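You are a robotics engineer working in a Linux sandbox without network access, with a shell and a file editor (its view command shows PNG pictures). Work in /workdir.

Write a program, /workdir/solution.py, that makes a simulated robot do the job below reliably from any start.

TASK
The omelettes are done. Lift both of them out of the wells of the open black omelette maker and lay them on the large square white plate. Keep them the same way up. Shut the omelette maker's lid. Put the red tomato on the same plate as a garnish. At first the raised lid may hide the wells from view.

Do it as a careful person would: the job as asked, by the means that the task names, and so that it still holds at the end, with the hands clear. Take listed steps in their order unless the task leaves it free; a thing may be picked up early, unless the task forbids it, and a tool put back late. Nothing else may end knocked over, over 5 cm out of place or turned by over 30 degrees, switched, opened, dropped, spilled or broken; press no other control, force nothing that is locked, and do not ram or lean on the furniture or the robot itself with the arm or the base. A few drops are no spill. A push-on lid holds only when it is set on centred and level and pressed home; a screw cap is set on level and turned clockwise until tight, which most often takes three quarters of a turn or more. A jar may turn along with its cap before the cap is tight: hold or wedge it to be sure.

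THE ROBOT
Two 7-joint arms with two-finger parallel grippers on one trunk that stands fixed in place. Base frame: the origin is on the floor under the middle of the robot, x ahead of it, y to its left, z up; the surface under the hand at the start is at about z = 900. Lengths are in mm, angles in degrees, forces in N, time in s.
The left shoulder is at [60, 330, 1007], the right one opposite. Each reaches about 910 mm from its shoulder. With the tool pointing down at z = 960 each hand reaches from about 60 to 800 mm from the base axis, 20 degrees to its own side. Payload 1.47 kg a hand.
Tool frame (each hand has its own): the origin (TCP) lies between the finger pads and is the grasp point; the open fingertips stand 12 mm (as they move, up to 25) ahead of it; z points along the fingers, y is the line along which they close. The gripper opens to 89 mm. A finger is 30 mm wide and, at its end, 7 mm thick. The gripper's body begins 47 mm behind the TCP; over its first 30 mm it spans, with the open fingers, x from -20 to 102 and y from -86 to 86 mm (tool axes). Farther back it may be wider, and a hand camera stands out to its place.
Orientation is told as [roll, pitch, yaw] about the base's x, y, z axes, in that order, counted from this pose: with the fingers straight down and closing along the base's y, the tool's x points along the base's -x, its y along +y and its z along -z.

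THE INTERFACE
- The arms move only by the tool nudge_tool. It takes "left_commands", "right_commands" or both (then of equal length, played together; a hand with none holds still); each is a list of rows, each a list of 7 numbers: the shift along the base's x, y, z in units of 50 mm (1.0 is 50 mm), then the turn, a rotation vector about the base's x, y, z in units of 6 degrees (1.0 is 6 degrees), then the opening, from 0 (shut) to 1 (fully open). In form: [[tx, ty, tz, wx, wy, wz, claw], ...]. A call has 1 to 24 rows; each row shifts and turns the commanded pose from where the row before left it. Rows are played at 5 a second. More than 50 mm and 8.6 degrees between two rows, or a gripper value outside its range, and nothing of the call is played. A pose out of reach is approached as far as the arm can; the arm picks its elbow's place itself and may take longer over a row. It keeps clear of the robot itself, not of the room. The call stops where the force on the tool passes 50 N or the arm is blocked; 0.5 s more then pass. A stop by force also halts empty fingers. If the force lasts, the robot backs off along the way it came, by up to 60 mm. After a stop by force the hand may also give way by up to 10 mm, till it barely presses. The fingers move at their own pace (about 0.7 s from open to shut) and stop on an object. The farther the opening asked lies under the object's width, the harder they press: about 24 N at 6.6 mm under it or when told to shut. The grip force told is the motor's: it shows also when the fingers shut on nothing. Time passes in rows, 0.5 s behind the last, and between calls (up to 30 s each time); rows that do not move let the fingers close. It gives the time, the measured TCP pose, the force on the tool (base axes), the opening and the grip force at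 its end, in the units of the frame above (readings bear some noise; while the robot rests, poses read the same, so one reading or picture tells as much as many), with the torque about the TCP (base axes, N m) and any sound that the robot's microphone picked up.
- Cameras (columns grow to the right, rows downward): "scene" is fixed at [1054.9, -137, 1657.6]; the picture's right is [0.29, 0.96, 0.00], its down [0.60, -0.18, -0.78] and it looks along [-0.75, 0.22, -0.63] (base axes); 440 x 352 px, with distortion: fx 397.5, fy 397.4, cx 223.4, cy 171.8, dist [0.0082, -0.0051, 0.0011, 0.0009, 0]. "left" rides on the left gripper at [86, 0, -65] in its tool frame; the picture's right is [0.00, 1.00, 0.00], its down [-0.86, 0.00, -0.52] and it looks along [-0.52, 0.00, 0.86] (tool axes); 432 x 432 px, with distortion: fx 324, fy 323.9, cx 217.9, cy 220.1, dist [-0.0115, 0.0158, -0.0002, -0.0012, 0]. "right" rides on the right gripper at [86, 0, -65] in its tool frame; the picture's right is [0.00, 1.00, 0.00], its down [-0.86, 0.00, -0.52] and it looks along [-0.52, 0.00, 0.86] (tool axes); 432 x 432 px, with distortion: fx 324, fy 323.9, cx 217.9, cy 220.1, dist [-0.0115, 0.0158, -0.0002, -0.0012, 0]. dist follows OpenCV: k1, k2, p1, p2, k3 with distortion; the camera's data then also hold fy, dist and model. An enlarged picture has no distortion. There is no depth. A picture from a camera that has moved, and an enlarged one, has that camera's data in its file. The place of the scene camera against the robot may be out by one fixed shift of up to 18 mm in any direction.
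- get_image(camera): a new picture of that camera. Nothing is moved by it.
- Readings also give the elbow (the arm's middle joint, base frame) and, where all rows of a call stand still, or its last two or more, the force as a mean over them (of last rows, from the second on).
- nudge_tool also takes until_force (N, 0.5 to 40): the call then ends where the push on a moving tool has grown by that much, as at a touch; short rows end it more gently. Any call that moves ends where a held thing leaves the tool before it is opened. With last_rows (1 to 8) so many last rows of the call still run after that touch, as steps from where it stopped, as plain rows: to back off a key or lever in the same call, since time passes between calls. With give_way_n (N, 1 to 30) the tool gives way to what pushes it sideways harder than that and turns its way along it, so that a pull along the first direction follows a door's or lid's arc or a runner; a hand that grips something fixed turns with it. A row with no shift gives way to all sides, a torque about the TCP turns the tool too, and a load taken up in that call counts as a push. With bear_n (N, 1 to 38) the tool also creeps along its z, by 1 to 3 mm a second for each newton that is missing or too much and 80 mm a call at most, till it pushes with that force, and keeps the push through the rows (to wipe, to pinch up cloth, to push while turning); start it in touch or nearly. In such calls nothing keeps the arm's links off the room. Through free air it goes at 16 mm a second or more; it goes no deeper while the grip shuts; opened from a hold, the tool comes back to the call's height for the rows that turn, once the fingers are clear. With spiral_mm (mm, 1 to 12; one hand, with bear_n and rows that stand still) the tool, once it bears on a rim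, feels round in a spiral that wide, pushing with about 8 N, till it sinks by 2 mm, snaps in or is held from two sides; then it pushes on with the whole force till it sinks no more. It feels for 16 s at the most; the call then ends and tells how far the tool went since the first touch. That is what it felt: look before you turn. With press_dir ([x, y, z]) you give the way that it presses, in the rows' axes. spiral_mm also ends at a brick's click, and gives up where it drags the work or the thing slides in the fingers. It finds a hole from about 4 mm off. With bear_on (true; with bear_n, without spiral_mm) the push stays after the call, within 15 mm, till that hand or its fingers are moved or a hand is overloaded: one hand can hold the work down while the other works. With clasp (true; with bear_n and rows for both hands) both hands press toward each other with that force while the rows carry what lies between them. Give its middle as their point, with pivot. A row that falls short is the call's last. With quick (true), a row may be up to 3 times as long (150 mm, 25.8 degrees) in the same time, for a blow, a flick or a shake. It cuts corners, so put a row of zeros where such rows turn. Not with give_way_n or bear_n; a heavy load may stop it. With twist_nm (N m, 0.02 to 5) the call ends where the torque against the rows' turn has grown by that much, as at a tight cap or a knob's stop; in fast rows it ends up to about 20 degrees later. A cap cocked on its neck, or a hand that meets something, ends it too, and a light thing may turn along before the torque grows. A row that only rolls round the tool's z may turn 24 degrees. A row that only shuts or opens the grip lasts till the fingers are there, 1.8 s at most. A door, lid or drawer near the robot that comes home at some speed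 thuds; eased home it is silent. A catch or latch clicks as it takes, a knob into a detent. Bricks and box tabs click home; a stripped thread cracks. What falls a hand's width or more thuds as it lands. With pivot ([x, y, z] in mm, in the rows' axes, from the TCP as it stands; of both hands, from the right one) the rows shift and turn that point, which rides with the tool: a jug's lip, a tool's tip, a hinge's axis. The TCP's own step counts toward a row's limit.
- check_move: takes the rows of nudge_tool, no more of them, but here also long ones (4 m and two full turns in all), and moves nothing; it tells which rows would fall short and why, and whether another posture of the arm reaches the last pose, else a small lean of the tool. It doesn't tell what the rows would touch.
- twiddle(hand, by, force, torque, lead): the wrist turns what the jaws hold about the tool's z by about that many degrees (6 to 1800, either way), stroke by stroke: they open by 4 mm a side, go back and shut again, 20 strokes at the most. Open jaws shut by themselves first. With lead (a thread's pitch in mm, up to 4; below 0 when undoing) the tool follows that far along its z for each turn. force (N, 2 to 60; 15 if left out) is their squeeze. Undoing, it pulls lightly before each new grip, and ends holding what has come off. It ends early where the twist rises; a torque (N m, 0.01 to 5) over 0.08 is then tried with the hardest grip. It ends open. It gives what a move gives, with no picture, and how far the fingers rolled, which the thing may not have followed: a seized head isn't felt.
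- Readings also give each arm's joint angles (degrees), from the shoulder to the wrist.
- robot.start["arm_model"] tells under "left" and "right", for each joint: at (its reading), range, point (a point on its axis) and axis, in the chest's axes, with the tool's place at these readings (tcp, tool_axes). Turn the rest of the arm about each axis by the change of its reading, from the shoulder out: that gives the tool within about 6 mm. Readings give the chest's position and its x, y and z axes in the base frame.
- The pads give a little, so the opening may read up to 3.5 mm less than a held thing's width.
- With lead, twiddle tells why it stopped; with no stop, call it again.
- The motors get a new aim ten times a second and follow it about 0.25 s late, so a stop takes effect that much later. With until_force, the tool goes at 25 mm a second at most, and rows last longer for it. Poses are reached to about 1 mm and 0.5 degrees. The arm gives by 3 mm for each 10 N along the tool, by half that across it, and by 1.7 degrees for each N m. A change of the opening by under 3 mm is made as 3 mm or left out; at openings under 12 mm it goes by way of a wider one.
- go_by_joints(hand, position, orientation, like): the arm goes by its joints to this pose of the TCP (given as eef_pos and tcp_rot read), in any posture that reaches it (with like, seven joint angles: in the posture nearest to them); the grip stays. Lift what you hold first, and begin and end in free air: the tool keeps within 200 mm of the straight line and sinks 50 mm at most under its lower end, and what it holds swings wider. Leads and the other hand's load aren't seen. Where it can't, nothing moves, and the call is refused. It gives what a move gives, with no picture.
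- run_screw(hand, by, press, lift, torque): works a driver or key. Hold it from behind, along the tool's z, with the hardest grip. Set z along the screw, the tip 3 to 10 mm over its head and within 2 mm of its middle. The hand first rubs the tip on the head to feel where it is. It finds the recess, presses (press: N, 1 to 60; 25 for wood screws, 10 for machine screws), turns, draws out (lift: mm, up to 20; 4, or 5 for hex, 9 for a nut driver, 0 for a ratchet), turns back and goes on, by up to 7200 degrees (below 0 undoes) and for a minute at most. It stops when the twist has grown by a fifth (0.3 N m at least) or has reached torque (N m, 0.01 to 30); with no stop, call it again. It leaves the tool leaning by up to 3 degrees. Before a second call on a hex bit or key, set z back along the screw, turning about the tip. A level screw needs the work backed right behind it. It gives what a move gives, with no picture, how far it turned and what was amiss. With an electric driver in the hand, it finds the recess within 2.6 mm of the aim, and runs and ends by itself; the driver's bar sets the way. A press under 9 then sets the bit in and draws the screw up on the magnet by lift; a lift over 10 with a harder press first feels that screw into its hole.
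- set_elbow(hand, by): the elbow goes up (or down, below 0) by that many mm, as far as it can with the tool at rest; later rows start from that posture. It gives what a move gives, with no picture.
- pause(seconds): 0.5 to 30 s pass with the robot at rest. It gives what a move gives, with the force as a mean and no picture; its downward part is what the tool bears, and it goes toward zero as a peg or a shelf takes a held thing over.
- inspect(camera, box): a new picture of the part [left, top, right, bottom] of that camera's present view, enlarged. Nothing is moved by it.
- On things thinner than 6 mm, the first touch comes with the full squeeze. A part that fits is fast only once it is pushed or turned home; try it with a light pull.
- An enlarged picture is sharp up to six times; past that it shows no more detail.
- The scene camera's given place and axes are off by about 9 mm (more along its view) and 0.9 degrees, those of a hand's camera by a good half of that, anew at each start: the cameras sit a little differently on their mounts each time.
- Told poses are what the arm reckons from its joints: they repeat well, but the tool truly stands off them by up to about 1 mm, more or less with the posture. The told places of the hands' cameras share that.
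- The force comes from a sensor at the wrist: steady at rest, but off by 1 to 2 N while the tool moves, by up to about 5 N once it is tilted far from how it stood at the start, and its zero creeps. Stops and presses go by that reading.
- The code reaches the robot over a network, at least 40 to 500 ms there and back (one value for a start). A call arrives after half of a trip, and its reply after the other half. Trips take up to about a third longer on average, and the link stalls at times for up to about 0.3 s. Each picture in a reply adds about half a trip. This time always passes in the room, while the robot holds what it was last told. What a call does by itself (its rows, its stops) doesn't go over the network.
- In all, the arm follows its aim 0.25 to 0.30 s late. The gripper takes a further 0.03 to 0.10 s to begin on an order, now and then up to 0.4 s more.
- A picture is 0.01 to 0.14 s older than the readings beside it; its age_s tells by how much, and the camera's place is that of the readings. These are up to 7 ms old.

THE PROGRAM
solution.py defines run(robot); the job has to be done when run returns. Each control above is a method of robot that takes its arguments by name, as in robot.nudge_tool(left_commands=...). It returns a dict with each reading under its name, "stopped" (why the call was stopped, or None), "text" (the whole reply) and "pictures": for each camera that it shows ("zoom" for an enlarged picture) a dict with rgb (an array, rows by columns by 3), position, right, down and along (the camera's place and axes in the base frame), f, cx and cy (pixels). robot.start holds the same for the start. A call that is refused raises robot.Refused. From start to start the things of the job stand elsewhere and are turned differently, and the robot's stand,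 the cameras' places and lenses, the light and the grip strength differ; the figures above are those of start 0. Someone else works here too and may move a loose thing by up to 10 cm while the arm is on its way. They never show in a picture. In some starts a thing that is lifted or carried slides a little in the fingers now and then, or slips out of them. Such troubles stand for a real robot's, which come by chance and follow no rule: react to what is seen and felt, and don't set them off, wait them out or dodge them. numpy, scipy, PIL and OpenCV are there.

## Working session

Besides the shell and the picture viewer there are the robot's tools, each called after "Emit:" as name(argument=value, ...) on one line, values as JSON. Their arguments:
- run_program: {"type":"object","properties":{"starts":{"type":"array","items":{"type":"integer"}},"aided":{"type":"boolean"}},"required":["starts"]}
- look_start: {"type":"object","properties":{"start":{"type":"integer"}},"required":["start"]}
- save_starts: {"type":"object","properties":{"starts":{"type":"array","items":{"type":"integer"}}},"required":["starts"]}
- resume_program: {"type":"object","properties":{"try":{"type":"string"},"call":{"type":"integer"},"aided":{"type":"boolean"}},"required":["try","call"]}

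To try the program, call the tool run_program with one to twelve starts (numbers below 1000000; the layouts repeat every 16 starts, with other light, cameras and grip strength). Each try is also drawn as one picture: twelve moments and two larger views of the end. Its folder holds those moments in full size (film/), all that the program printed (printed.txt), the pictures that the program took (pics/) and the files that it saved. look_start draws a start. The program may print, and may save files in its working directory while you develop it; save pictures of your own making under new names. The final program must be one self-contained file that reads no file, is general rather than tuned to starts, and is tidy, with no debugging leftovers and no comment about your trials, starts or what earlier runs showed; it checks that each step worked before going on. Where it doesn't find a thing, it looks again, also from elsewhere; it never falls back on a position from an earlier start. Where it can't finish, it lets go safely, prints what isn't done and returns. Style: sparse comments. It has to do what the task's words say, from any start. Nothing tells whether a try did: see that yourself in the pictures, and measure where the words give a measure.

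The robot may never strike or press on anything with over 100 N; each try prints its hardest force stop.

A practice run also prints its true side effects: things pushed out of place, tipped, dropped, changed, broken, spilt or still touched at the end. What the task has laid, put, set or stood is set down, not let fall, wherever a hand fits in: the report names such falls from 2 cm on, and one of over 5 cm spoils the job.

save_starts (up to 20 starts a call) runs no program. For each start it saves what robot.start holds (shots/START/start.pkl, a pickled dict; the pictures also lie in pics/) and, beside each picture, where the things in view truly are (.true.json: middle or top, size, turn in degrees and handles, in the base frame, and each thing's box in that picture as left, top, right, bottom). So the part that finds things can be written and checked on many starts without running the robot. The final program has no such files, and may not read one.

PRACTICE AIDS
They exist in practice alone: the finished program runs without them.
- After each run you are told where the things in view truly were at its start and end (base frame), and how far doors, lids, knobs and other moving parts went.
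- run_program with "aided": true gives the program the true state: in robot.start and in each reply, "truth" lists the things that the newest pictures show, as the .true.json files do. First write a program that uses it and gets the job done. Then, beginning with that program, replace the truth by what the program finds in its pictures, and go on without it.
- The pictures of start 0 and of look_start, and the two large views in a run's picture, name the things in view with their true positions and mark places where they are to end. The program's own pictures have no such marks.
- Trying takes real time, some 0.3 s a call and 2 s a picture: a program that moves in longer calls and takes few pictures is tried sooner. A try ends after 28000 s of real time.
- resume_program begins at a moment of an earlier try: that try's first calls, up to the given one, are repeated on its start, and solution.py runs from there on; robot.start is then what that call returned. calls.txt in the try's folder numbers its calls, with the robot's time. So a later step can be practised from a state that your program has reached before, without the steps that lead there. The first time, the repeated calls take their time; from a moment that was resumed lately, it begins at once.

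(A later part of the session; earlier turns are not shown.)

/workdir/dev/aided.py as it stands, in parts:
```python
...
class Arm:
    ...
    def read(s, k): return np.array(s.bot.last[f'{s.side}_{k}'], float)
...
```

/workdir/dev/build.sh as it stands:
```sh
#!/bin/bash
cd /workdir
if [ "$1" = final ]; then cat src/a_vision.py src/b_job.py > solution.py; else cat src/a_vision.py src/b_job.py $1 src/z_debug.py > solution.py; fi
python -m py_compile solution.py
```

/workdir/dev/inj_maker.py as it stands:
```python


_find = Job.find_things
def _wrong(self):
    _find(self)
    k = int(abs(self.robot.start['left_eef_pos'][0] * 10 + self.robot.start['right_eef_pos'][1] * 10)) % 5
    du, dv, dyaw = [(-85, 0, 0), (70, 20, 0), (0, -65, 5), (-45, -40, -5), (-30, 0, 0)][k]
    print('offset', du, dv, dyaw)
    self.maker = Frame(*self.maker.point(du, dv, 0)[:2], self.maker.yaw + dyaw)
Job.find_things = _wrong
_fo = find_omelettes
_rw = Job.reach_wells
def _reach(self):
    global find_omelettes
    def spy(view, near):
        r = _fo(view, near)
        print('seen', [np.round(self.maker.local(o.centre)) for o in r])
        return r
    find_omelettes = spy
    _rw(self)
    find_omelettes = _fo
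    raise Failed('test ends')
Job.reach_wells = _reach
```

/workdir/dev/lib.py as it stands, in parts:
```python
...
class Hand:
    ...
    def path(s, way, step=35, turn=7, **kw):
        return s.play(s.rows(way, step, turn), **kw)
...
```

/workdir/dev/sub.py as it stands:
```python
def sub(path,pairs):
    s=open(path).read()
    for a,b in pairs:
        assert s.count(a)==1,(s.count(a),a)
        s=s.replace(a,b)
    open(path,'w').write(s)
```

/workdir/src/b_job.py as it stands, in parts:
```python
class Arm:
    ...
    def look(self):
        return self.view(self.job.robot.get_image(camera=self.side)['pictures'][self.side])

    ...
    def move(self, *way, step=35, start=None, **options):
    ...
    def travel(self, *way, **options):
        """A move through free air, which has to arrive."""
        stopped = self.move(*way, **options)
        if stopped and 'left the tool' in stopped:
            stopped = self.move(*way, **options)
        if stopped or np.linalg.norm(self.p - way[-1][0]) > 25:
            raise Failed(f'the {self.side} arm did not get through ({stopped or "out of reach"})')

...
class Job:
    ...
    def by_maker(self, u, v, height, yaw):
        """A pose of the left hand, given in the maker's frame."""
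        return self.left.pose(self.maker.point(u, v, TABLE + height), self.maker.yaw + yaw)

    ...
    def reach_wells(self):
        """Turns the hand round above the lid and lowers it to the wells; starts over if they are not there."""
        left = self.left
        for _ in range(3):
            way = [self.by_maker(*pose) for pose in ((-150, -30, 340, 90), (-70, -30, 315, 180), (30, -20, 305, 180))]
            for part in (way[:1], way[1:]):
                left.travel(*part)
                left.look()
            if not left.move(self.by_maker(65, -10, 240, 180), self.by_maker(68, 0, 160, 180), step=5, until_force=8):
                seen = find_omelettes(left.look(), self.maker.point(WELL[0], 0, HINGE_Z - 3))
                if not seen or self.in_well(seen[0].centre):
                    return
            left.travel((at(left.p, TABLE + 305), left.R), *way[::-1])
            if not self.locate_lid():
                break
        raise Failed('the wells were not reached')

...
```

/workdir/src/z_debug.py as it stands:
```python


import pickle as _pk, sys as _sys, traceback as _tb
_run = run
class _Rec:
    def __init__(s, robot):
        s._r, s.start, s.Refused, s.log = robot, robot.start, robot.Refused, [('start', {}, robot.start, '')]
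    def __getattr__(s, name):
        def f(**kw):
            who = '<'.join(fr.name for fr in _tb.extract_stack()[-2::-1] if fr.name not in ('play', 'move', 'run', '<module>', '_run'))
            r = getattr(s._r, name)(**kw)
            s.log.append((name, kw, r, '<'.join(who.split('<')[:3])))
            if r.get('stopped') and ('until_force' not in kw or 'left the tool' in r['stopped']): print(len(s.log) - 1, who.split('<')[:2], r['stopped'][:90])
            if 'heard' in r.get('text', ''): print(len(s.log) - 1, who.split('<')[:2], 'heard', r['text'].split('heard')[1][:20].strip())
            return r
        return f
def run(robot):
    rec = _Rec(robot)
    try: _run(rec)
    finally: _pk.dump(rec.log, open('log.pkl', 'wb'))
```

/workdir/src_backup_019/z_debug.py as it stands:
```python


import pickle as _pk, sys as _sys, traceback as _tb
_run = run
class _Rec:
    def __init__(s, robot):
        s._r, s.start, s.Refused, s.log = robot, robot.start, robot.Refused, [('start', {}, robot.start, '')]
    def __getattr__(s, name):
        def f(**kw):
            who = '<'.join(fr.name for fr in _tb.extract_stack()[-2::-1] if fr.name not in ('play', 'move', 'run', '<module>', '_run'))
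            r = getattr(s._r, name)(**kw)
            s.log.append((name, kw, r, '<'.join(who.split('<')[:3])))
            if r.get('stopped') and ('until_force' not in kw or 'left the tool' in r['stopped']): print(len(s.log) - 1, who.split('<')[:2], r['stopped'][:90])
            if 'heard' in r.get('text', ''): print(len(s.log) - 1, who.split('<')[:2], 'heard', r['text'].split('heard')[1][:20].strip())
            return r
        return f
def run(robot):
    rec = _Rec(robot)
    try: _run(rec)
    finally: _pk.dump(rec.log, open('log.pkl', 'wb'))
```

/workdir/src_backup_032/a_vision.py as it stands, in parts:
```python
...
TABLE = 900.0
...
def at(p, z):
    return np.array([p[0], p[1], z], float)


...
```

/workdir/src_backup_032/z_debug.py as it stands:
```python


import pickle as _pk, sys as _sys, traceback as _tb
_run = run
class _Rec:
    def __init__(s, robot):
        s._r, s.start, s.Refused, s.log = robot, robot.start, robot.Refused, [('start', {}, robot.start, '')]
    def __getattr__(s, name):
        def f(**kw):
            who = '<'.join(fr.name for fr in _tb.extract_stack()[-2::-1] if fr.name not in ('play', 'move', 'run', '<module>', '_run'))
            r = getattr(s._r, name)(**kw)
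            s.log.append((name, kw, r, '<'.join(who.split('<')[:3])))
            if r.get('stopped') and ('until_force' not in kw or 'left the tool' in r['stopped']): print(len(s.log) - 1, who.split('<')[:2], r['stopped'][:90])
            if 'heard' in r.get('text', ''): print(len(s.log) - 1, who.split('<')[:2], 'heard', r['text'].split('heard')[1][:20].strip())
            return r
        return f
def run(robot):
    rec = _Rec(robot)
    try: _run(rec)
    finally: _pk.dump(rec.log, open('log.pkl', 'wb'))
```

Emit:
run_program(starts=[45,46,47,48,49,50,51])

```text
start 45: the program ran to its end; ended at 30 s after 16 calls; force stops 0; side effects: none; picture: runs/033_start45/film.png
truly, at the start (base frame, mm): omelette middle [625.0, 162.0, 948.0]; square dinner plate middle [496.0, -35.0, 915.0], turned 89.0 degrees; omelette middle [648.0, 262.0, 948.0]; omelette maker lid middle [539.0, 233.0, 1038.0], turned to 99.0 degrees (shut 0.0, open 99.0); tomato middle [425.0, -215.0, 934.0]; omelette maker switch middle [519.0, 238.0, 1032.0], turned to -11.0 degrees (shut -11.0, open 11.0); spinach leaf middle [596.0, -177.0, 979.0], turned -167.0 degrees; spinach leaf middle [609.0, -184.0, 975.0], turned -8.0 degrees
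truly, at the end (base frame, mm): omelette middle [625.0, 162.0, 948.0]; square dinner plate middle [496.0, -35.0, 915.0], turned 89.0 degrees; omelette middle [648.0, 262.0, 948.0]; omelette maker lid middle [539.0, 233.0, 1038.0], turned to 99.0 degrees (shut 0.0, open 99.0); tomato middle [425.0, -215.0, 934.0]; omelette maker middle [670.0, 204.0, 933.0], turned 77.0 degrees; parsley sprig middle [711.0, 375.0, 941.0], turned 92.0 degrees; parsley bunch middle [616.0, 443.0, 962.0], turned 90.0 degrees; flat woven place mat middle [871.0, 198.0, 901.0], its own corners [[1080.0, 25.0, 901.0], [954.0, 457.0, 901.0], [664.0, 372.0, 901.0], [790.0, -60.0, 901.0]], 100% lying open; leaf-shaped mat middle [595.0, 408.0, 901.0], its own corners [[811.0, 250.0, 902.0], [746.0, 491.0, 901.0], [505.0, 595.0, 901.0], [474.0, 243.0, 901.0]], 100% lying open; square cheese bowl middle [785.0, 3.0, 930.0], turned 94.0 degrees; bamboo chopping board middle [703.0, 450.0, 911.0], turned 145.0 degrees; crocheted raffia mat middle [770.0, -36.0, 902.0], its own corners [[1045.0, -98.0, 902.0], [736.0, 243.0, 903.0], [500.0, 28.0, 902.0], [795.0, -300.0, 902.0]], 100% lying open; mushroom slice middle [899.0, -47.0, 962.0], turned 60.0 degrees; mushroom slice middle [916.0, -29.0, 952.0], turned 165.0 degrees; mushroom slice middle [902.0, -48.0, 957.0], turned -16.0 degrees
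truly, parts that move: omelette maker lid turns from 0 (shut) to 99 (open) degrees: 99 at the start, 99 to 99 on the way, 99 at the end; omelette maker switch turns from -11 (shut) to 11 (open) degrees: -11 at the start, -11 to -11 on the way, -11 at the end
offset 70 20 0
seen [array([ 5., 32.]), array([  7., -64.])]
Stopped: the left arm did not get through (out of reach). Not done: laying both omelettes on the plate; shutting the lid; putting the tomato on the plate.

start 46: the program ran to its end; ended at 70 s after 29 calls; force stops 0; side effects: none; picture: runs/033_start46/film.png
truly, at the start (base frame, mm): omelette middle [575.0, 162.0, 948.0]; square dinner plate middle [450.0, -35.0, 915.0], turned 87.0 degrees; omelette middle [598.0, 262.0, 948.0]; omelette maker lid middle [489.0, 233.0, 1038.0], turned to 99.0 degrees (shut 0.0, open 99.0); tomato middle [372.0, -207.0, 934.0]; omelette maker switch middle [469.0, 238.0, 1032.0], turned to -11.0 degrees (shut -11.0, open 11.0); spinach leaf middle [546.0, -177.0, 979.0], turned -167.0 degrees; spinach leaf middle [559.0, -184.0, 975.0], turned -8.0 degrees; spinach leaf middle [564.0, -185.0, 970.0], turned -38.0 degrees; spinach leaf middle [554.0, -203.0, 968.0], turned -20.0 degrees; spinach leaf middle [553.0, -179.0, 954.0], turned 68.0 degrees; spinach leaf middle [571.0, -215.0, 984.0], turned 131.0 degrees; spinach leaf middle [595.0, -179.0, 988.0], turned -95.0 degrees; spinach leaf middle [578.0, -153.0, 958.0], turned -119.0 degrees; spinach leaf middle [588.0, -189.0, 978.0], turned -87.0 degrees; spinach leaf middle [598.0, -159.0, 971.0], turned 100.0 degrees
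truly, at the end (base frame, mm): omelette middle [575.0, 162.0, 948.0]; square dinner plate middle [450.0, -35.0, 915.0], turned 87.0 degrees; omelette middle [598.0, 262.0, 948.0]; omelette maker lid middle [489.0, 233.0, 1038.0], turned to 99.0 degrees (shut 0.0, open 99.0); tomato middle [372.0, -207.0, 934.0]; omelette maker middle [620.0, 204.0, 933.0], turned 77.0 degrees; parsley sprig middle [661.0, 375.0, 941.0], turned 92.0 degrees; parsley bunch middle [566.0, 443.0, 962.0], turned 90.0 degrees; leaf-shaped mat middle [545.0, 408.0, 901.0], its own corners [[761.0, 250.0, 902.0], [696.0, 491.0, 901.0], [455.0, 595.0, 901.0], [424.0, 243.0, 901.0]], 100% lying open; flat woven place mat middle [821.0, 198.0, 901.0], its own corners [[1030.0, 25.0, 901.0], [904.0, 457.0, 901.0], [614.0, 372.0, 901.0], [740.0, -60.0, 901.0]], 100% lying open; bamboo chopping board middle [653.0, 450.0, 911.0], turned 145.0 degrees; square cheese bowl middle [735.0, 3.0, 930.0], turned 94.0 degrees; crocheted raffia mat middle [720.0, -36.0, 902.0], its own corners [[995.0, -98.0, 902.0], [686.0, 243.0, 903.0], [450.0, 28.0, 902.0], [745.0, -300.0, 902.0]], 100% lying open; small whisk middle [427.0, -379.0, 982.0], turned 91.0 degrees; omelette maker cord middle [472.0, 528.0, 917.0]; spinach leaf middle [598.0, -144.0, 967.0], turned -65.0 degrees
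truly, parts that move: omelette maker lid turns from 0 (shut) to 99 (open) degrees: 99 at the start, 99 to 99 on the way, 99 at the end; omelette maker switch turns from -11 (shut) to 11 (open) degrees: -11 at the start, -11 to -11 on the way, -11 at the end
offset -30 0 0
seen [array([103., -50.]), array([104.,  50.])]
seen [array([75., 50.]), array([ 73., -51.])]
Stopped: test ends. Not done: laying both omelettes on the plate; shutting the lid; putting the tomato on the plate.

start 47: the program ran to its end; ended at 50 s after 25 calls; force stops 0; side effects: none; picture: runs/033_start47/film.png
truly, at the start (base frame, mm): omelette middle [575.0, 112.0, 948.0]; square dinner plate middle [445.0, -85.0, 915.0], turned 89.0 degrees; omelette middle [598.0, 212.0, 948.0]; omelette maker lid middle [489.0, 183.0, 1038.0], turned to 99.0 degrees (shut 0.0, open 99.0); tomato middle [370.0, -290.0, 934.0]; omelette maker switch middle [469.0, 188.0, 1032.0], turned to -11.0 degrees (shut -11.0, open 11.0); omelette maker middle [620.0, 154.0, 933.0], turned 77.0 degrees; spinach leaf middle [546.0, -227.0, 979.0], turned -167.0 degrees; parsley bunch middle [566.0, 393.0, 962.0], turned 90.0 degrees; spinach leaf middle [559.0, -234.0, 975.0], turned -8.0 degrees; spinach leaf middle [564.0, -235.0, 970.0], turned -38.0 degrees; spinach leaf middle [553.0, -229.0, 954.0], turned 68.0 degrees; spinach leaf middle [554.0, -253.0, 968.0], turned -20.0 degrees; spinach leaf middle [595.0, -229.0, 988.0], turned -95.0 degrees; spinach leaf middle [571.0, -265.0, 984.0], turned 131.0 degrees; spinach leaf middle [578.0, -203.0, 958.0], turned -119.0 degrees
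truly, at the end (base frame, mm): omelette middle [575.0, 112.0, 948.0]; square dinner plate middle [445.0, -85.0, 915.0], turned 89.0 degrees; omelette middle [598.0, 212.0, 948.0]; omelette maker lid middle [489.0, 184.0, 1038.0], turned to 99.0 degrees (shut 0.0, open 99.0); tomato middle [370.0, -290.0, 934.0]; omelette maker middle [620.0, 154.0, 933.0], turned 77.0 degrees; parsley sprig middle [661.0, 325.0, 941.0], turned 92.0 degrees; parsley bunch middle [566.0, 393.0, 962.0], turned 90.0 degrees; leaf-shaped mat middle [545.0, 358.0, 901.0], its own corners [[761.0, 200.0, 902.0], [696.0, 441.0, 901.0], [455.0, 545.0, 901.0], [424.0, 193.0, 901.0]], 100% lying open; flat woven place mat middle [821.0, 148.0, 901.0], its own corners [[1030.0, -25.0, 901.0], [904.0, 407.0, 901.0], [614.0, 322.0, 901.0], [740.0, -110.0, 901.0]], 100% lying open; bamboo chopping board middle [653.0, 400.0, 911.0], turned 145.0 degrees; square cheese bowl middle [735.0, -47.0, 930.0], turned 94.0 degrees; crocheted raffia mat middle [720.0, -86.0, 902.0], its own corners [[995.0, -148.0, 902.0], [686.0, 193.0, 903.0], [450.0, -22.0, 902.0], [745.0, -350.0, 902.0]], 100% lying open; small whisk middle [427.0, -429.0, 982.0], turned 91.0 degrees; spinach leaf middle [598.0, -194.0, 967.0], turned -65.0 degrees; spinach leaf middle [606.0, -206.0, 975.0], turned 150.0 degrees
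truly, parts that move: omelette maker lid turns from 0 (shut) to 99 (open) degrees: 99 at the start, 98.6 to 99 on the way, 99 at the end; omelette maker switch turns from -11 (shut) to 11 (open) degrees: -11 at the start, -11 to -11 on the way, -11 at the end
offset -85 0 0
seen [array([70., 48.]), array([ 69., -53.])]
Stopped: test ends. Not done: laying both omelettes on the plate; shutting the lid; putting the tomato on the plate.

start 48: the program ran to its end; ended at 59 s after 27 calls; force stops 0; side effects: none; picture: runs/033_start48/film.png
truly, at the start (base frame, mm): omelette middle [575.0, 162.0, 948.0]; square dinner plate middle [445.0, -35.0, 915.0], turned 89.0 degrees; omelette middle [598.0, 262.0, 948.0]; omelette maker lid middle [489.0, 233.0, 1038.0], turned to 99.0 degrees (shut 0.0, open 99.0); tomato middle [389.0, -233.0, 934.0]; omelette maker switch middle [469.0, 238.0, 1032.0], turned to -11.0 degrees (shut -11.0, open 11.0); spinach leaf middle [546.0, -177.0, 979.0], turned -167.0 degrees; omelette maker middle [620.0, 204.0, 933.0], turned 77.0 degrees; spinach leaf middle [559.0, -184.0, 975.0], turned -8.0 degrees; spinach leaf middle [554.0, -203.0, 968.0], turned -20.0 degrees; spinach leaf middle [571.0, -215.0, 984.0], turned 131.0 degrees; spinach leaf middle [553.0, -179.0, 954.0], turned 68.0 degrees; spinach leaf middle [595.0, -179.0, 988.0], turned -95.0 degrees; spinach leaf middle [578.0, -153.0, 958.0], turned -119.0 degrees; spinach leaf middle [588.0, -189.0, 978.0], turned -87.0 degrees; parsley bunch middle [566.0, 443.0, 962.0], turned 90.0 degrees
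truly, at the end (base frame, mm): omelette middle [575.0, 162.0, 948.0]; square dinner plate middle [445.0, -35.0, 915.0], turned 89.0 degrees; omelette middle [598.0, 262.0, 948.0]; omelette maker lid middle [489.0, 233.0, 1038.0], turned to 99.0 degrees (shut 0.0, open 99.0); tomato middle [389.0, -233.0, 934.0]; omelette maker middle [620.0, 204.0, 933.0], turned 77.0 degrees; parsley sprig middle [661.0, 375.0, 941.0], turned 92.0 degrees; parsley bunch middle [566.0, 443.0, 962.0], turned 90.0 degrees; leaf-shaped mat middle [545.0, 408.0, 901.0], its own corners [[761.0, 250.0, 902.0], [696.0, 491.0, 901.0], [455.0, 595.0, 901.0], [424.0, 243.0, 901.0]], 100% lying open; flat woven place mat middle [821.0, 198.0, 901.0], its own corners [[1030.0, 25.0, 901.0], [904.0, 457.0, 901.0], [614.0, 372.0, 901.0], [740.0, -60.0, 901.0]], 100% lying open; bamboo chopping board middle [653.0, 450.0, 911.0], turned 145.0 degrees; square cheese bowl middle [735.0, 3.0, 930.0], turned 94.0 degrees; crocheted raffia mat middle [720.0, -36.0, 902.0], its own corners [[995.0, -98.0, 902.0], [686.0, 243.0, 903.0], [450.0, 28.0, 902.0], [745.0, -300.0, 902.0]], 100% lying open; small whisk middle [427.0, -379.0, 982.0], turned 91.0 degrees; omelette maker cord middle [472.0, 528.0, 917.0]; spinach leaf middle [598.0, -144.0, 967.0], turned -65.0 degrees
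truly, parts that move: omelette maker lid turns from 0 (shut) to 99 (open) degrees: 99 at the start, 99 to 99 on the way, 99 at the end; omelette maker switch turns from -11 (shut) to 11 (open) degrees: -11 at the start, -11 to -11 on the way, -11 at the end
offset 0 -65 5
seen [array([77., 11.]), array([ 90., 106.])]
seen [array([ 76., -49.]), array([78., 52.])]
Stopped: test ends. Not done: laying both omelettes on the plate; shutting the lid; putting the tomato on the plate.

start 49: the program ran to its end; ended at 61 s after 27 calls; force stops 0; side effects: none; picture: runs/033_start49/film.png
truly, at the start (base frame, mm): omelette middle [575.0, 112.0, 948.0]; square dinner plate middle [446.0, -84.0, 915.0], turned 89.0 degrees; omelette middle [598.0, 212.0, 948.0]; omelette maker lid middle [489.0, 184.0, 1038.0], turned to 99.0 degrees (shut 0.0, open 99.0); tomato middle [387.0, -262.0, 934.0]; omelette maker switch middle [469.0, 188.0, 1032.0], turned to -11.0 degrees (shut -11.0, open 11.0); spinach leaf middle [546.0, -227.0, 979.0], turned -167.0 degrees; omelette maker middle [620.0, 154.0, 933.0], turned 77.0 degrees; spinach leaf middle [559.0, -234.0, 975.0], turned -8.0 degrees; spinach leaf middle [564.0, -235.0, 970.0], turned -38.0 degrees; spinach leaf middle [553.0, -229.0, 954.0], turned 68.0 degrees; spinach leaf middle [554.0, -253.0, 968.0], turned -20.0 degrees; spinach leaf middle [578.0, -203.0, 958.0], turned -119.0 degrees; parsley bunch middle [565.0, 393.0, 962.0], turned 90.0 degrees; spinach leaf middle [595.0, -229.0, 988.0], turned -95.0 degrees; spinach leaf middle [571.0, -265.0, 984.0], turned 131.0 degrees
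truly, at the end (base frame, mm): omelette middle [575.0, 112.0, 948.0]; square dinner plate middle [446.0, -84.0, 915.0], turned 89.0 degrees; omelette middle [598.0, 212.0, 948.0]; omelette maker lid middle [489.0, 184.0, 1038.0], turned to 99.0 degrees (shut 0.0, open 99.0); tomato middle [387.0, -262.0, 934.0]; omelette maker middle [620.0, 154.0, 933.0], turned 77.0 degrees; parsley sprig middle [661.0, 325.0, 941.0], turned 92.0 degrees; parsley bunch middle [565.0, 393.0, 962.0], turned 90.0 degrees; leaf-shaped mat middle [545.0, 359.0, 901.0], its own corners [[761.0, 200.0, 902.0], [696.0, 441.0, 901.0], [455.0, 545.0, 901.0], [424.0, 194.0, 901.0]], 100% lying open; flat woven place mat middle [821.0, 149.0, 901.0], its own corners [[1030.0, -25.0, 901.0], [904.0, 407.0, 901.0], [614.0, 322.0, 901.0], [740.0, -110.0, 901.0]], 100% lying open; bamboo chopping board middle [653.0, 400.0, 911.0], turned 145.0 degrees; square cheese bowl middle [735.0, -47.0, 930.0], turned 94.0 degrees; crocheted raffia mat middle [720.0, -86.0, 902.0], its own corners [[995.0, -148.0, 902.0], [686.0, 193.0, 903.0], [450.0, -21.0, 902.0], [745.0, -349.0, 902.0]], 100% lying open; small whisk middle [427.0, -429.0, 982.0], turned 91.0 degrees; omelette maker cord middle [472.0, 478.0, 917.0]; spinach leaf middle [598.0, -194.0, 967.0], turned -65.0 degrees
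truly, parts that move: omelette maker lid turns from 0 (shut) to 99 (open) degrees: 99 at the start, 99 to 99 on the way, 99 at the end; omelette maker switch turns from -11 (shut) to 11 (open) degrees: -11 at the start, -11 to -11 on the way, -11 at the end
offset -45 -40 -5
seen [array([112.,  -4.])]
seen [array([70., 48.]), array([ 67., -53.])]
Stopped: test ends. Not done: laying both omelettes on the plate; shutting the lid; putting the tomato on the plate.

start 50: the program ran to its end; ended at 61 s after 27 calls; force stops 0; side effects: none; picture: runs/033_start50/film.png
truly, at the start (base frame, mm): omelette middle [575.0, 112.0, 948.0]; square dinner plate middle [446.0, -84.0, 915.0], turned 89.0 degrees; omelette middle [598.0, 212.0, 948.0]; omelette maker lid middle [489.0, 184.0, 1038.0], turned to 99.0 degrees (shut 0.0, open 99.0); tomato middle [352.0, -271.0, 934.0]; omelette maker switch middle [469.0, 188.0, 1032.0], turned to -11.0 degrees (shut -11.0, open 11.0); spinach leaf middle [546.0, -227.0, 979.0], turned -167.0 degrees; spinach leaf middle [559.0, -234.0, 975.0], turned -8.0 degrees; spinach leaf middle [564.0, -235.0, 970.0], turned -38.0 degrees; spinach leaf middle [553.0, -229.0, 954.0], turned 68.0 degrees; spinach leaf middle [554.0, -253.0, 968.0], turned -20.0 degrees; spinach leaf middle [571.0, -265.0, 984.0], turned 131.0 degrees; spinach leaf middle [595.0, -229.0, 988.0], turned -95.0 degrees; spinach leaf middle [578.0, -203.0, 958.0], turned -119.0 degrees; spinach leaf middle [588.0, -239.0, 978.0], turned -87.0 degrees; spinach leaf middle [599.0, -209.0, 971.0], turned 100.0 degrees
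truly, at the end (base frame, mm): omelette middle [575.0, 112.0, 948.0]; square dinner plate middle [446.0, -84.0, 915.0], turned 89.0 degrees; omelette middle [598.0, 212.0, 948.0]; omelette maker lid middle [489.0, 184.0, 1038.0], turned to 99.0 degrees (shut 0.0, open 99.0); tomato middle [352.0, -271.0, 934.0]; omelette maker middle [620.0, 154.0, 933.0], turned 77.0 degrees; parsley sprig middle [661.0, 325.0, 941.0], turned 92.0 degrees; parsley bunch middle [565.0, 393.0, 962.0], turned 90.0 degrees; leaf-shaped mat middle [545.0, 359.0, 901.0], its own corners [[761.0, 200.0, 902.0], [696.0, 441.0, 901.0], [455.0, 545.0, 901.0], [424.0, 194.0, 901.0]], 100% lying open; flat woven place mat middle [821.0, 149.0, 901.0], its own corners [[1030.0, -25.0, 901.0], [904.0, 407.0, 901.0], [614.0, 322.0, 901.0], [740.0, -110.0, 901.0]], 100% lying open; square cheese bowl middle [735.0, -47.0, 930.0], turned 94.0 degrees; bamboo chopping board middle [653.0, 400.0, 911.0], turned 145.0 degrees; crocheted raffia mat middle [720.0, -86.0, 902.0], its own corners [[995.0, -148.0, 902.0], [686.0, 193.0, 903.0], [450.0, -21.0, 902.0], [745.0, -349.0, 902.0]], 100% lying open; small whisk middle [427.0, -429.0, 982.0], turned 91.0 degrees; omelette maker cord middle [472.0, 478.0, 917.0]; spinach leaf middle [598.0, -194.0, 967.0], turned -65.0 degrees
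truly, parts that move: omelette maker lid turns from 0 (shut) to 99 (open) degrees: 99 at the start, 99 to 99 on the way, 99 at the end; omelette maker switch turns from -11 (shut) to 11 (open) degrees: -11 at the start, -11 to -11 on the way, -11 at the end
offset -30 0 0
seen [array([100., -50.]), array([102.,  52.])]
seen [array([ 69., -50.]), array([71., 51.])]
Stopped: test ends. Not done: laying both omelettes on the plate; shutting the lid; putting the tomato on the plate.

start 51: the program ran to its end; ended at 27 s after 16 calls; force stops 0; side effects: none; picture: runs/033_start51/film.png
truly, at the start (base frame, mm): omelette middle [625.0, 112.0, 948.0]; square dinner plate middle [496.0, -84.0, 915.0], turned 89.0 degrees; omelette middle [648.0, 212.0, 948.0]; omelette maker lid middle [539.0, 183.0, 1038.0], turned to 99.0 degrees (shut 0.0, open 99.0); tomato middle [438.0, -264.0, 934.0]; omelette maker switch middle [519.0, 188.0, 1032.0], turned to -11.0 degrees (shut -11.0, open 11.0); spinach leaf middle [596.0, -227.0, 979.0], turned -167.0 degrees; omelette maker middle [670.0, 154.0, 933.0], turned 77.0 degrees; spinach leaf middle [609.0, -234.0, 975.0], turned -8.0 degrees
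truly, at the end (base frame, mm): omelette middle [625.0, 112.0, 948.0]; square dinner plate middle [496.0, -84.0, 915.0], turned 89.0 degrees; omelette middle [648.0, 212.0, 948.0]; omelette maker lid middle [539.0, 183.0, 1038.0], turned to 99.0 degrees (shut 0.0, open 99.0); tomato middle [438.0, -264.0, 934.0]; omelette maker middle [670.0, 154.0, 933.0], turned 77.0 degrees; parsley bunch middle [616.0, 393.0, 962.0], turned 90.0 degrees; parsley sprig middle [711.0, 325.0, 941.0], turned 92.0 degrees; leaf-shaped mat middle [595.0, 358.0, 901.0], its own corners [[811.0, 200.0, 902.0], [746.0, 441.0, 901.0], [505.0, 545.0, 901.0], [474.0, 193.0, 901.0]], 100% lying open; small whisk middle [477.0, -429.0, 982.0], turned 91.0 degrees; square cheese bowl middle [785.0, -47.0, 930.0], turned 94.0 degrees; measuring jug middle [496.0, -415.0, 941.0], turned -112.0 degrees; spinach leaf middle [648.0, -194.0, 967.0], turned -65.0 degrees; spinach leaf middle [656.0, -206.0, 975.0], turned 150.0 degrees; spinach leaf middle [596.0, -227.0, 979.0], turned -167.0 degrees; crocheted raffia mat middle [770.0, -86.0, 902.0], its own corners [[1045.0, -148.0, 902.0], [736.0, 193.0, 903.0], [500.0, -22.0, 902.0], [795.0, -350.0, 902.0]], 100% lying open
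truly, parts that move: omelette maker lid turns from 0 (shut) to 99 (open) degrees: 99 at the start, 99 to 99 on the way, 99 at the end; omelette maker switch turns from -11 (shut) to 11 (open) degrees: -11 at the start, -11 to -11 on the way, -11 at the end
offset -45 -40 -5
seen [array([117.,  -3.])]
Stopped: the left arm did not get through (out of reach). Not done: laying both omelettes on the plate; shutting the lid; putting the tomato on the plate.
```

```bash
cd /workdir && python - <<'EOF'
import sys
sys.path.insert(0,'dev')
from sub import sub
sub('src/b_job.py', [('''            way = [self.by_maker(*pose) for pose in ((-150, -30, 340, 90), (-70, -30, 315, 180), (30, -20, 305, 180))]
            for part in (way[:1], way[1:]):
                left.travel(*part)
                left.look()
            if not left.move(self.by_maker(65, -10, 240, 180), self.by_maker(68, 0, 160, 180), step=5, until_force=8):
''', '''            way = [self.by_maker(-150, -30, 340, 90), self.by_maker(-70, -30, 315, 180),
                   self.by_maker(30, -20, 305, 180), self.by_maker(65, -10, 240, 180), self.by_maker(68, 0, 160, 180)]
            for part in (way[:1], way[1:3]):
                left.travel(*part)
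                left.look()
            if not left.move(*way[3:], step=5, until_force=8):
'''), ('''            left.travel((at(left.p, TABLE + 305), left.R), *way[::-1])
''', '''            left.travel(*[(p, R) for p, R in way[::-1] if p[2] > left.p[2]])
''')])
EOF
sed -i "s/    raise Failed('test ends')//" dev/inj_maker.py
dev/build.sh dev/inj_maker.py; awk 'length>120' src/a_vision.py src/b_job.py
```

```text
(no output)
```

Emit:
run_program(starts=[45,47,51])

```text
start 45: the program ran to its end; ended at 240 s after 120 calls; force stops 0; side effects: none; picture: runs/034_start45/film.png
truly, at the start (base frame, mm): omelette middle [625.0, 162.0, 948.0]; square dinner plate middle [496.0, -35.0, 915.0], turned 89.0 degrees; omelette middle [648.0, 262.0, 948.0]; omelette maker lid middle [539.0, 233.0, 1038.0], turned to 99.0 degrees (shut 0.0, open 99.0); tomato middle [425.0, -215.0, 934.0]; omelette maker switch middle [519.0, 238.0, 1032.0], turned to -11.0 degrees (shut -11.0, open 11.0); spinach leaf middle [596.0, -177.0, 979.0], turned -167.0 degrees; spinach leaf middle [609.0, -184.0, 975.0], turned -8.0 degrees
truly, at the end (base frame, mm): omelette middle [508.0, -75.0, 919.0]; square dinner plate middle [496.0, -35.0, 915.0], turned 89.0 degrees; omelette middle [509.0, -1.0, 919.0]; omelette maker lid middle [656.0, 207.0, 970.0], turned to -0.0 degrees (shut 0.0, open 99.0); tomato middle [447.0, -46.0, 942.0]; omelette maker switch middle [654.0, 208.0, 991.0], turned to -11.0 degrees (shut -11.0, open 11.0); parsley bunch middle [616.0, 443.0, 962.0], turned 90.0 degrees; small whisk middle [477.0, -379.0, 982.0], turned 91.0 degrees; leaf-shaped mat middle [595.0, 408.0, 901.0], its own corners [[811.0, 250.0, 902.0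], [746.0, 491.0, 901.0], [505.0, 595.0, 901.0], [474.0, 243.0, 901.0]], 100% lying open; omelette maker cord middle [523.0, 527.0, 917.0]; measuring jug middle [496.0, -365.0, 941.0], turned -112.0 degrees; omelette maker middle [672.0, 203.0, 932.0], turned 77.0 degrees; spinach leaf middle [596.0, -177.0, 979.0], turned -167.0 degrees; spinach leaf middle [621.0, -215.0, 984.0], turned 131.0 degrees; spinach leaf middle [604.0, -203.0, 968.0], turned -20.0 degrees; spinach leaf middle [609.0, -184.0, 975.0], turned -8.0 degrees
truly, parts that move: omelette maker lid turns from 0 (shut) to 99 (open) degrees: 99 at the start, -0 to 99 on the way, -0 at the end; omelette maker switch turns from -11 (shut) to 11 (open) degrees: -11 at the start, -11 to -11 on the way, -11 at the end
offset 70 20 0
seen [array([ 5., 33.]), array([  8., -63.])]
seen [array([ 73., -50.]), array([74., 51.])]
85 ['jaws', 'lower_lid'] heard : thud
Both omelettes and the tomato are on the plate, and the lid is shut.

start 47: the program ran to its end; ended at 212 s after 119 calls; force stops 0; side effects: none; picture: runs/034_start47/film.png
truly, at the start (base frame, mm): omelette middle [575.0, 112.0, 948.0]; square dinner plate middle [445.0, -85.0, 915.0], turned 89.0 degrees; omelette middle [598.0, 212.0, 948.0]; omelette maker lid middle [489.0, 183.0, 1038.0], turned to 99.0 degrees (shut 0.0, open 99.0); tomato middle [370.0, -290.0, 934.0]; omelette maker switch middle [469.0, 188.0, 1032.0], turned to -11.0 degrees (shut -11.0, open 11.0); omelette maker middle [620.0, 154.0, 933.0], turned 77.0 degrees; spinach leaf middle [546.0, -227.0, 979.0], turned -167.0 degrees; parsley bunch middle [566.0, 393.0, 962.0], turned 90.0 degrees; spinach leaf middle [559.0,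 -234.0, 975.0], turned -8.0 degrees; spinach leaf middle [564.0, -235.0, 970.0], turned -38.0 degrees; spinach leaf middle [553.0, -229.0, 954.0], turned 68.0 degrees; spinach leaf middle [554.0, -253.0, 968.0], turned -20.0 degrees; spinach leaf middle [595.0, -229.0, 988.0], turned -95.0 degrees; spinach leaf middle [571.0, -265.0, 984.0], turned 131.0 degrees; spinach leaf middle [578.0, -203.0, 958.0], turned -119.0 degrees
truly, at the end (base frame, mm): omelette middle [461.0, -121.0, 919.0]; square dinner plate middle [446.0, -84.0, 915.0], turned 89.0 degrees; omelette middle [461.0, -48.0, 919.0]; omelette maker lid middle [606.0, 157.0, 970.0], turned to -0.0 degrees (shut 0.0, open 99.0); tomato middle [397.0, -92.0, 942.0]; omelette maker switch middle [604.0, 158.0, 991.0], turned to -11.0 degrees (shut -11.0, open 11.0); parsley bunch middle [566.0, 393.0, 962.0], turned 90.0 degrees; small whisk middle [427.0, -429.0, 982.0], turned 91.0 degrees; leaf-shaped mat middle [545.0, 358.0, 901.0], its own corners [[761.0, 200.0, 902.0], [696.0, 441.0, 901.0], [455.0, 545.0, 901.0], [424.0, 193.0, 901.0]], 100% lying open; omelette maker cord middle [473.0, 476.0, 917.0]; measuring jug middle [446.0, -415.0, 941.0], turned -112.0 degrees; omelette maker middle [623.0, 153.0, 932.0], turned 78.0 degrees; spinach leaf middle [546.0, -227.0, 979.0], turned -167.0 degrees; spinach leaf middle [571.0, -265.0, 984.0], turned 131.0 degrees; spinach leaf middle [554.0, -253.0, 968.0], turned -20.0 degrees; spinach leaf middle [559.0, -234.0, 975.0], turned -8.0 degrees
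truly, parts that move: omelette maker lid turns from 0 (shut) to 99 (open) degrees: 99 at the start, -0 to 99 on the way, -0 at the end; omelette maker switch turns from -11 (shut) to 11 (open) degrees: -11 at the start, -11 to -11 on the way, -11 at the end
offset -85 0 0
seen [array([69., 48.]), array([ 68., -53.])]
84 ['jaws', 'lower_lid'] heard : thud
Both omelettes and the tomato are on the plate, and the lid is shut.

start 51: the program ran to its end; ended at 204 s after 123 calls; force stops 0; side effects: none; picture: runs/034_start51/film.png
truly, at the start (base frame, mm): omelette middle [625.0, 112.0, 948.0]; square dinner plate middle [496.0, -84.0, 915.0], turned 89.0 degrees; omelette middle [648.0, 212.0, 948.0]; omelette maker lid middle [539.0, 183.0, 1038.0], turned to 99.0 degrees (shut 0.0, open 99.0); tomato middle [438.0, -264.0, 934.0]; omelette maker switch middle [519.0, 188.0, 1032.0], turned to -11.0 degrees (shut -11.0, open 11.0); spinach leaf middle [596.0, -227.0, 979.0], turned -167.0 degrees; omelette maker middle [670.0, 154.0, 933.0], turned 77.0 degrees; spinach leaf middle [609.0, -234.0, 975.0], turned -8.0 degrees
truly, at the end (base frame, mm): omelette middle [508.0, -120.0, 918.0]; square dinner plate middle [496.0, -84.0, 915.0], turned 89.0 degrees; omelette middle [508.0, -46.0, 919.0]; omelette maker lid middle [653.0, 160.0, 970.0], turned to -0.0 degrees (shut 0.0, open 99.0); tomato middle [446.0, -90.0, 942.0]; omelette maker switch middle [651.0, 161.0, 991.0], turned to -11.0 degrees (shut -11.0, open 11.0); parsley bunch middle [616.0, 393.0, 962.0], turned 90.0 degrees; small whisk middle [477.0, -429.0, 982.0], turned 91.0 degrees; leaf-shaped mat middle [595.0, 358.0, 901.0], its own corners [[811.0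, 200.0, 902.0], [746.0, 441.0, 901.0], [505.0, 545.0, 901.0], [474.0, 193.0, 901.0]], 100% lying open; omelette maker cord middle [522.0, 477.0, 917.0]; omelette maker middle [670.0, 156.0, 932.0], turned 78.0 degrees; measuring jug middle [496.0, -415.0, 941.0], turned -112.0 degrees; spinach leaf middle [596.0, -227.0, 979.0], turned -167.0 degrees; spinach leaf middle [621.0, -265.0, 984.0], turned 131.0 degrees; spinach leaf middle [604.0, -253.0, 968.0], turned -20.0 degrees; spinach leaf middle [609.0, -234.0, 975.0], turned -8.0 degrees
truly, parts that move: omelette maker lid turns from 0 (shut) to 99 (open) degrees: 99 at the start, -0 to 99 on the way, -0 at the end; omelette maker switch turns from -11 (shut) to 11 (open) degrees: -11 at the start, -11 to -11 on the way, -11 at the end
offset -45 -40 -5
seen [array([118.,  -2.])]
seen [array([74., 49.]), array([ 73., -52.])]
89 ['jaws', 'lower_lid'] heard : thud
Both omelettes and the tomato are on the plate, and the lid is shut.
```

```bash
cd /workdir && dev/build.sh final && python - <<'EOF'
import ast,re
src=open('solution.py').read()
t=ast.parse(src)
names=[]
for n in ast.walk(t):
    if isinstance(n,(ast.FunctionDef,ast.ClassDef)): names.append(n.name)
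for n in t.body:
    if isinstance(n,ast.Assign):
        for x in ast.walk(n.targets[0]):
            if isinstance(x,ast.Name): names.append(x.id)
    if isinstance(n,(ast.Import,ast.ImportFrom)): names+= [a.asname or a.name for a in n.names]
print('unused', [n for n in names if len(re.findall(r'\b'+n+r'\b',src))<2])
for f in ast.walk(t):
    if isinstance(f,ast.FunctionDef):
        st={x.id for x in ast.walk(f) if isinstance(x,ast.Name) and isinstance(x.ctx,ast.Store)}|{a.arg for a in f.args.args}
        ld={x.id for x in ast.walk(f) if isinstance(x,ast.Name) and isinstance(x.ctx,ast.Load)}
        if st-ld-{'_','self'}: print(f.name, st-ld-{'_','self'})
print(len(src.splitlines()),'lines; longest',max(map(len,src.splitlines())))
EOF
grep -n "open(\|pickle\|truth\|print(\|#" solution.py; md5sum solution.py
```

```text
unused ['run']
804 lines; longest 120
23:LID_BALANCE = 75.0  # below this angle the lid's own weight shuts it
24:BAND = (204.0, 8.0)  # the handle's outer band: along the lid and above it
25:PINCH_DEPTH = 12.0  # how far the fingertips reach past the band's middle
26:LEAN_OPEN, LEAN_SHUT = 55.0, 20.0  # the fingers' outward lean on the handle
27:WELL = (71.0, 51.0)  # a well's middle: u and |v|
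28:HOVER = 125.0  # the height from which an omelette is measured
32:TOMATO_GRIP = 3.5  # N
800:            print(f'Stopped: {trouble}. Not done: {"; ".join(name for name, _ in steps[done:])}.')
804:    print('Both omelettes and the tomato are on the plate, and the lid is shut.')
be6a7ad6f588e5e3f815ab4ba072ed55  solution.py
```

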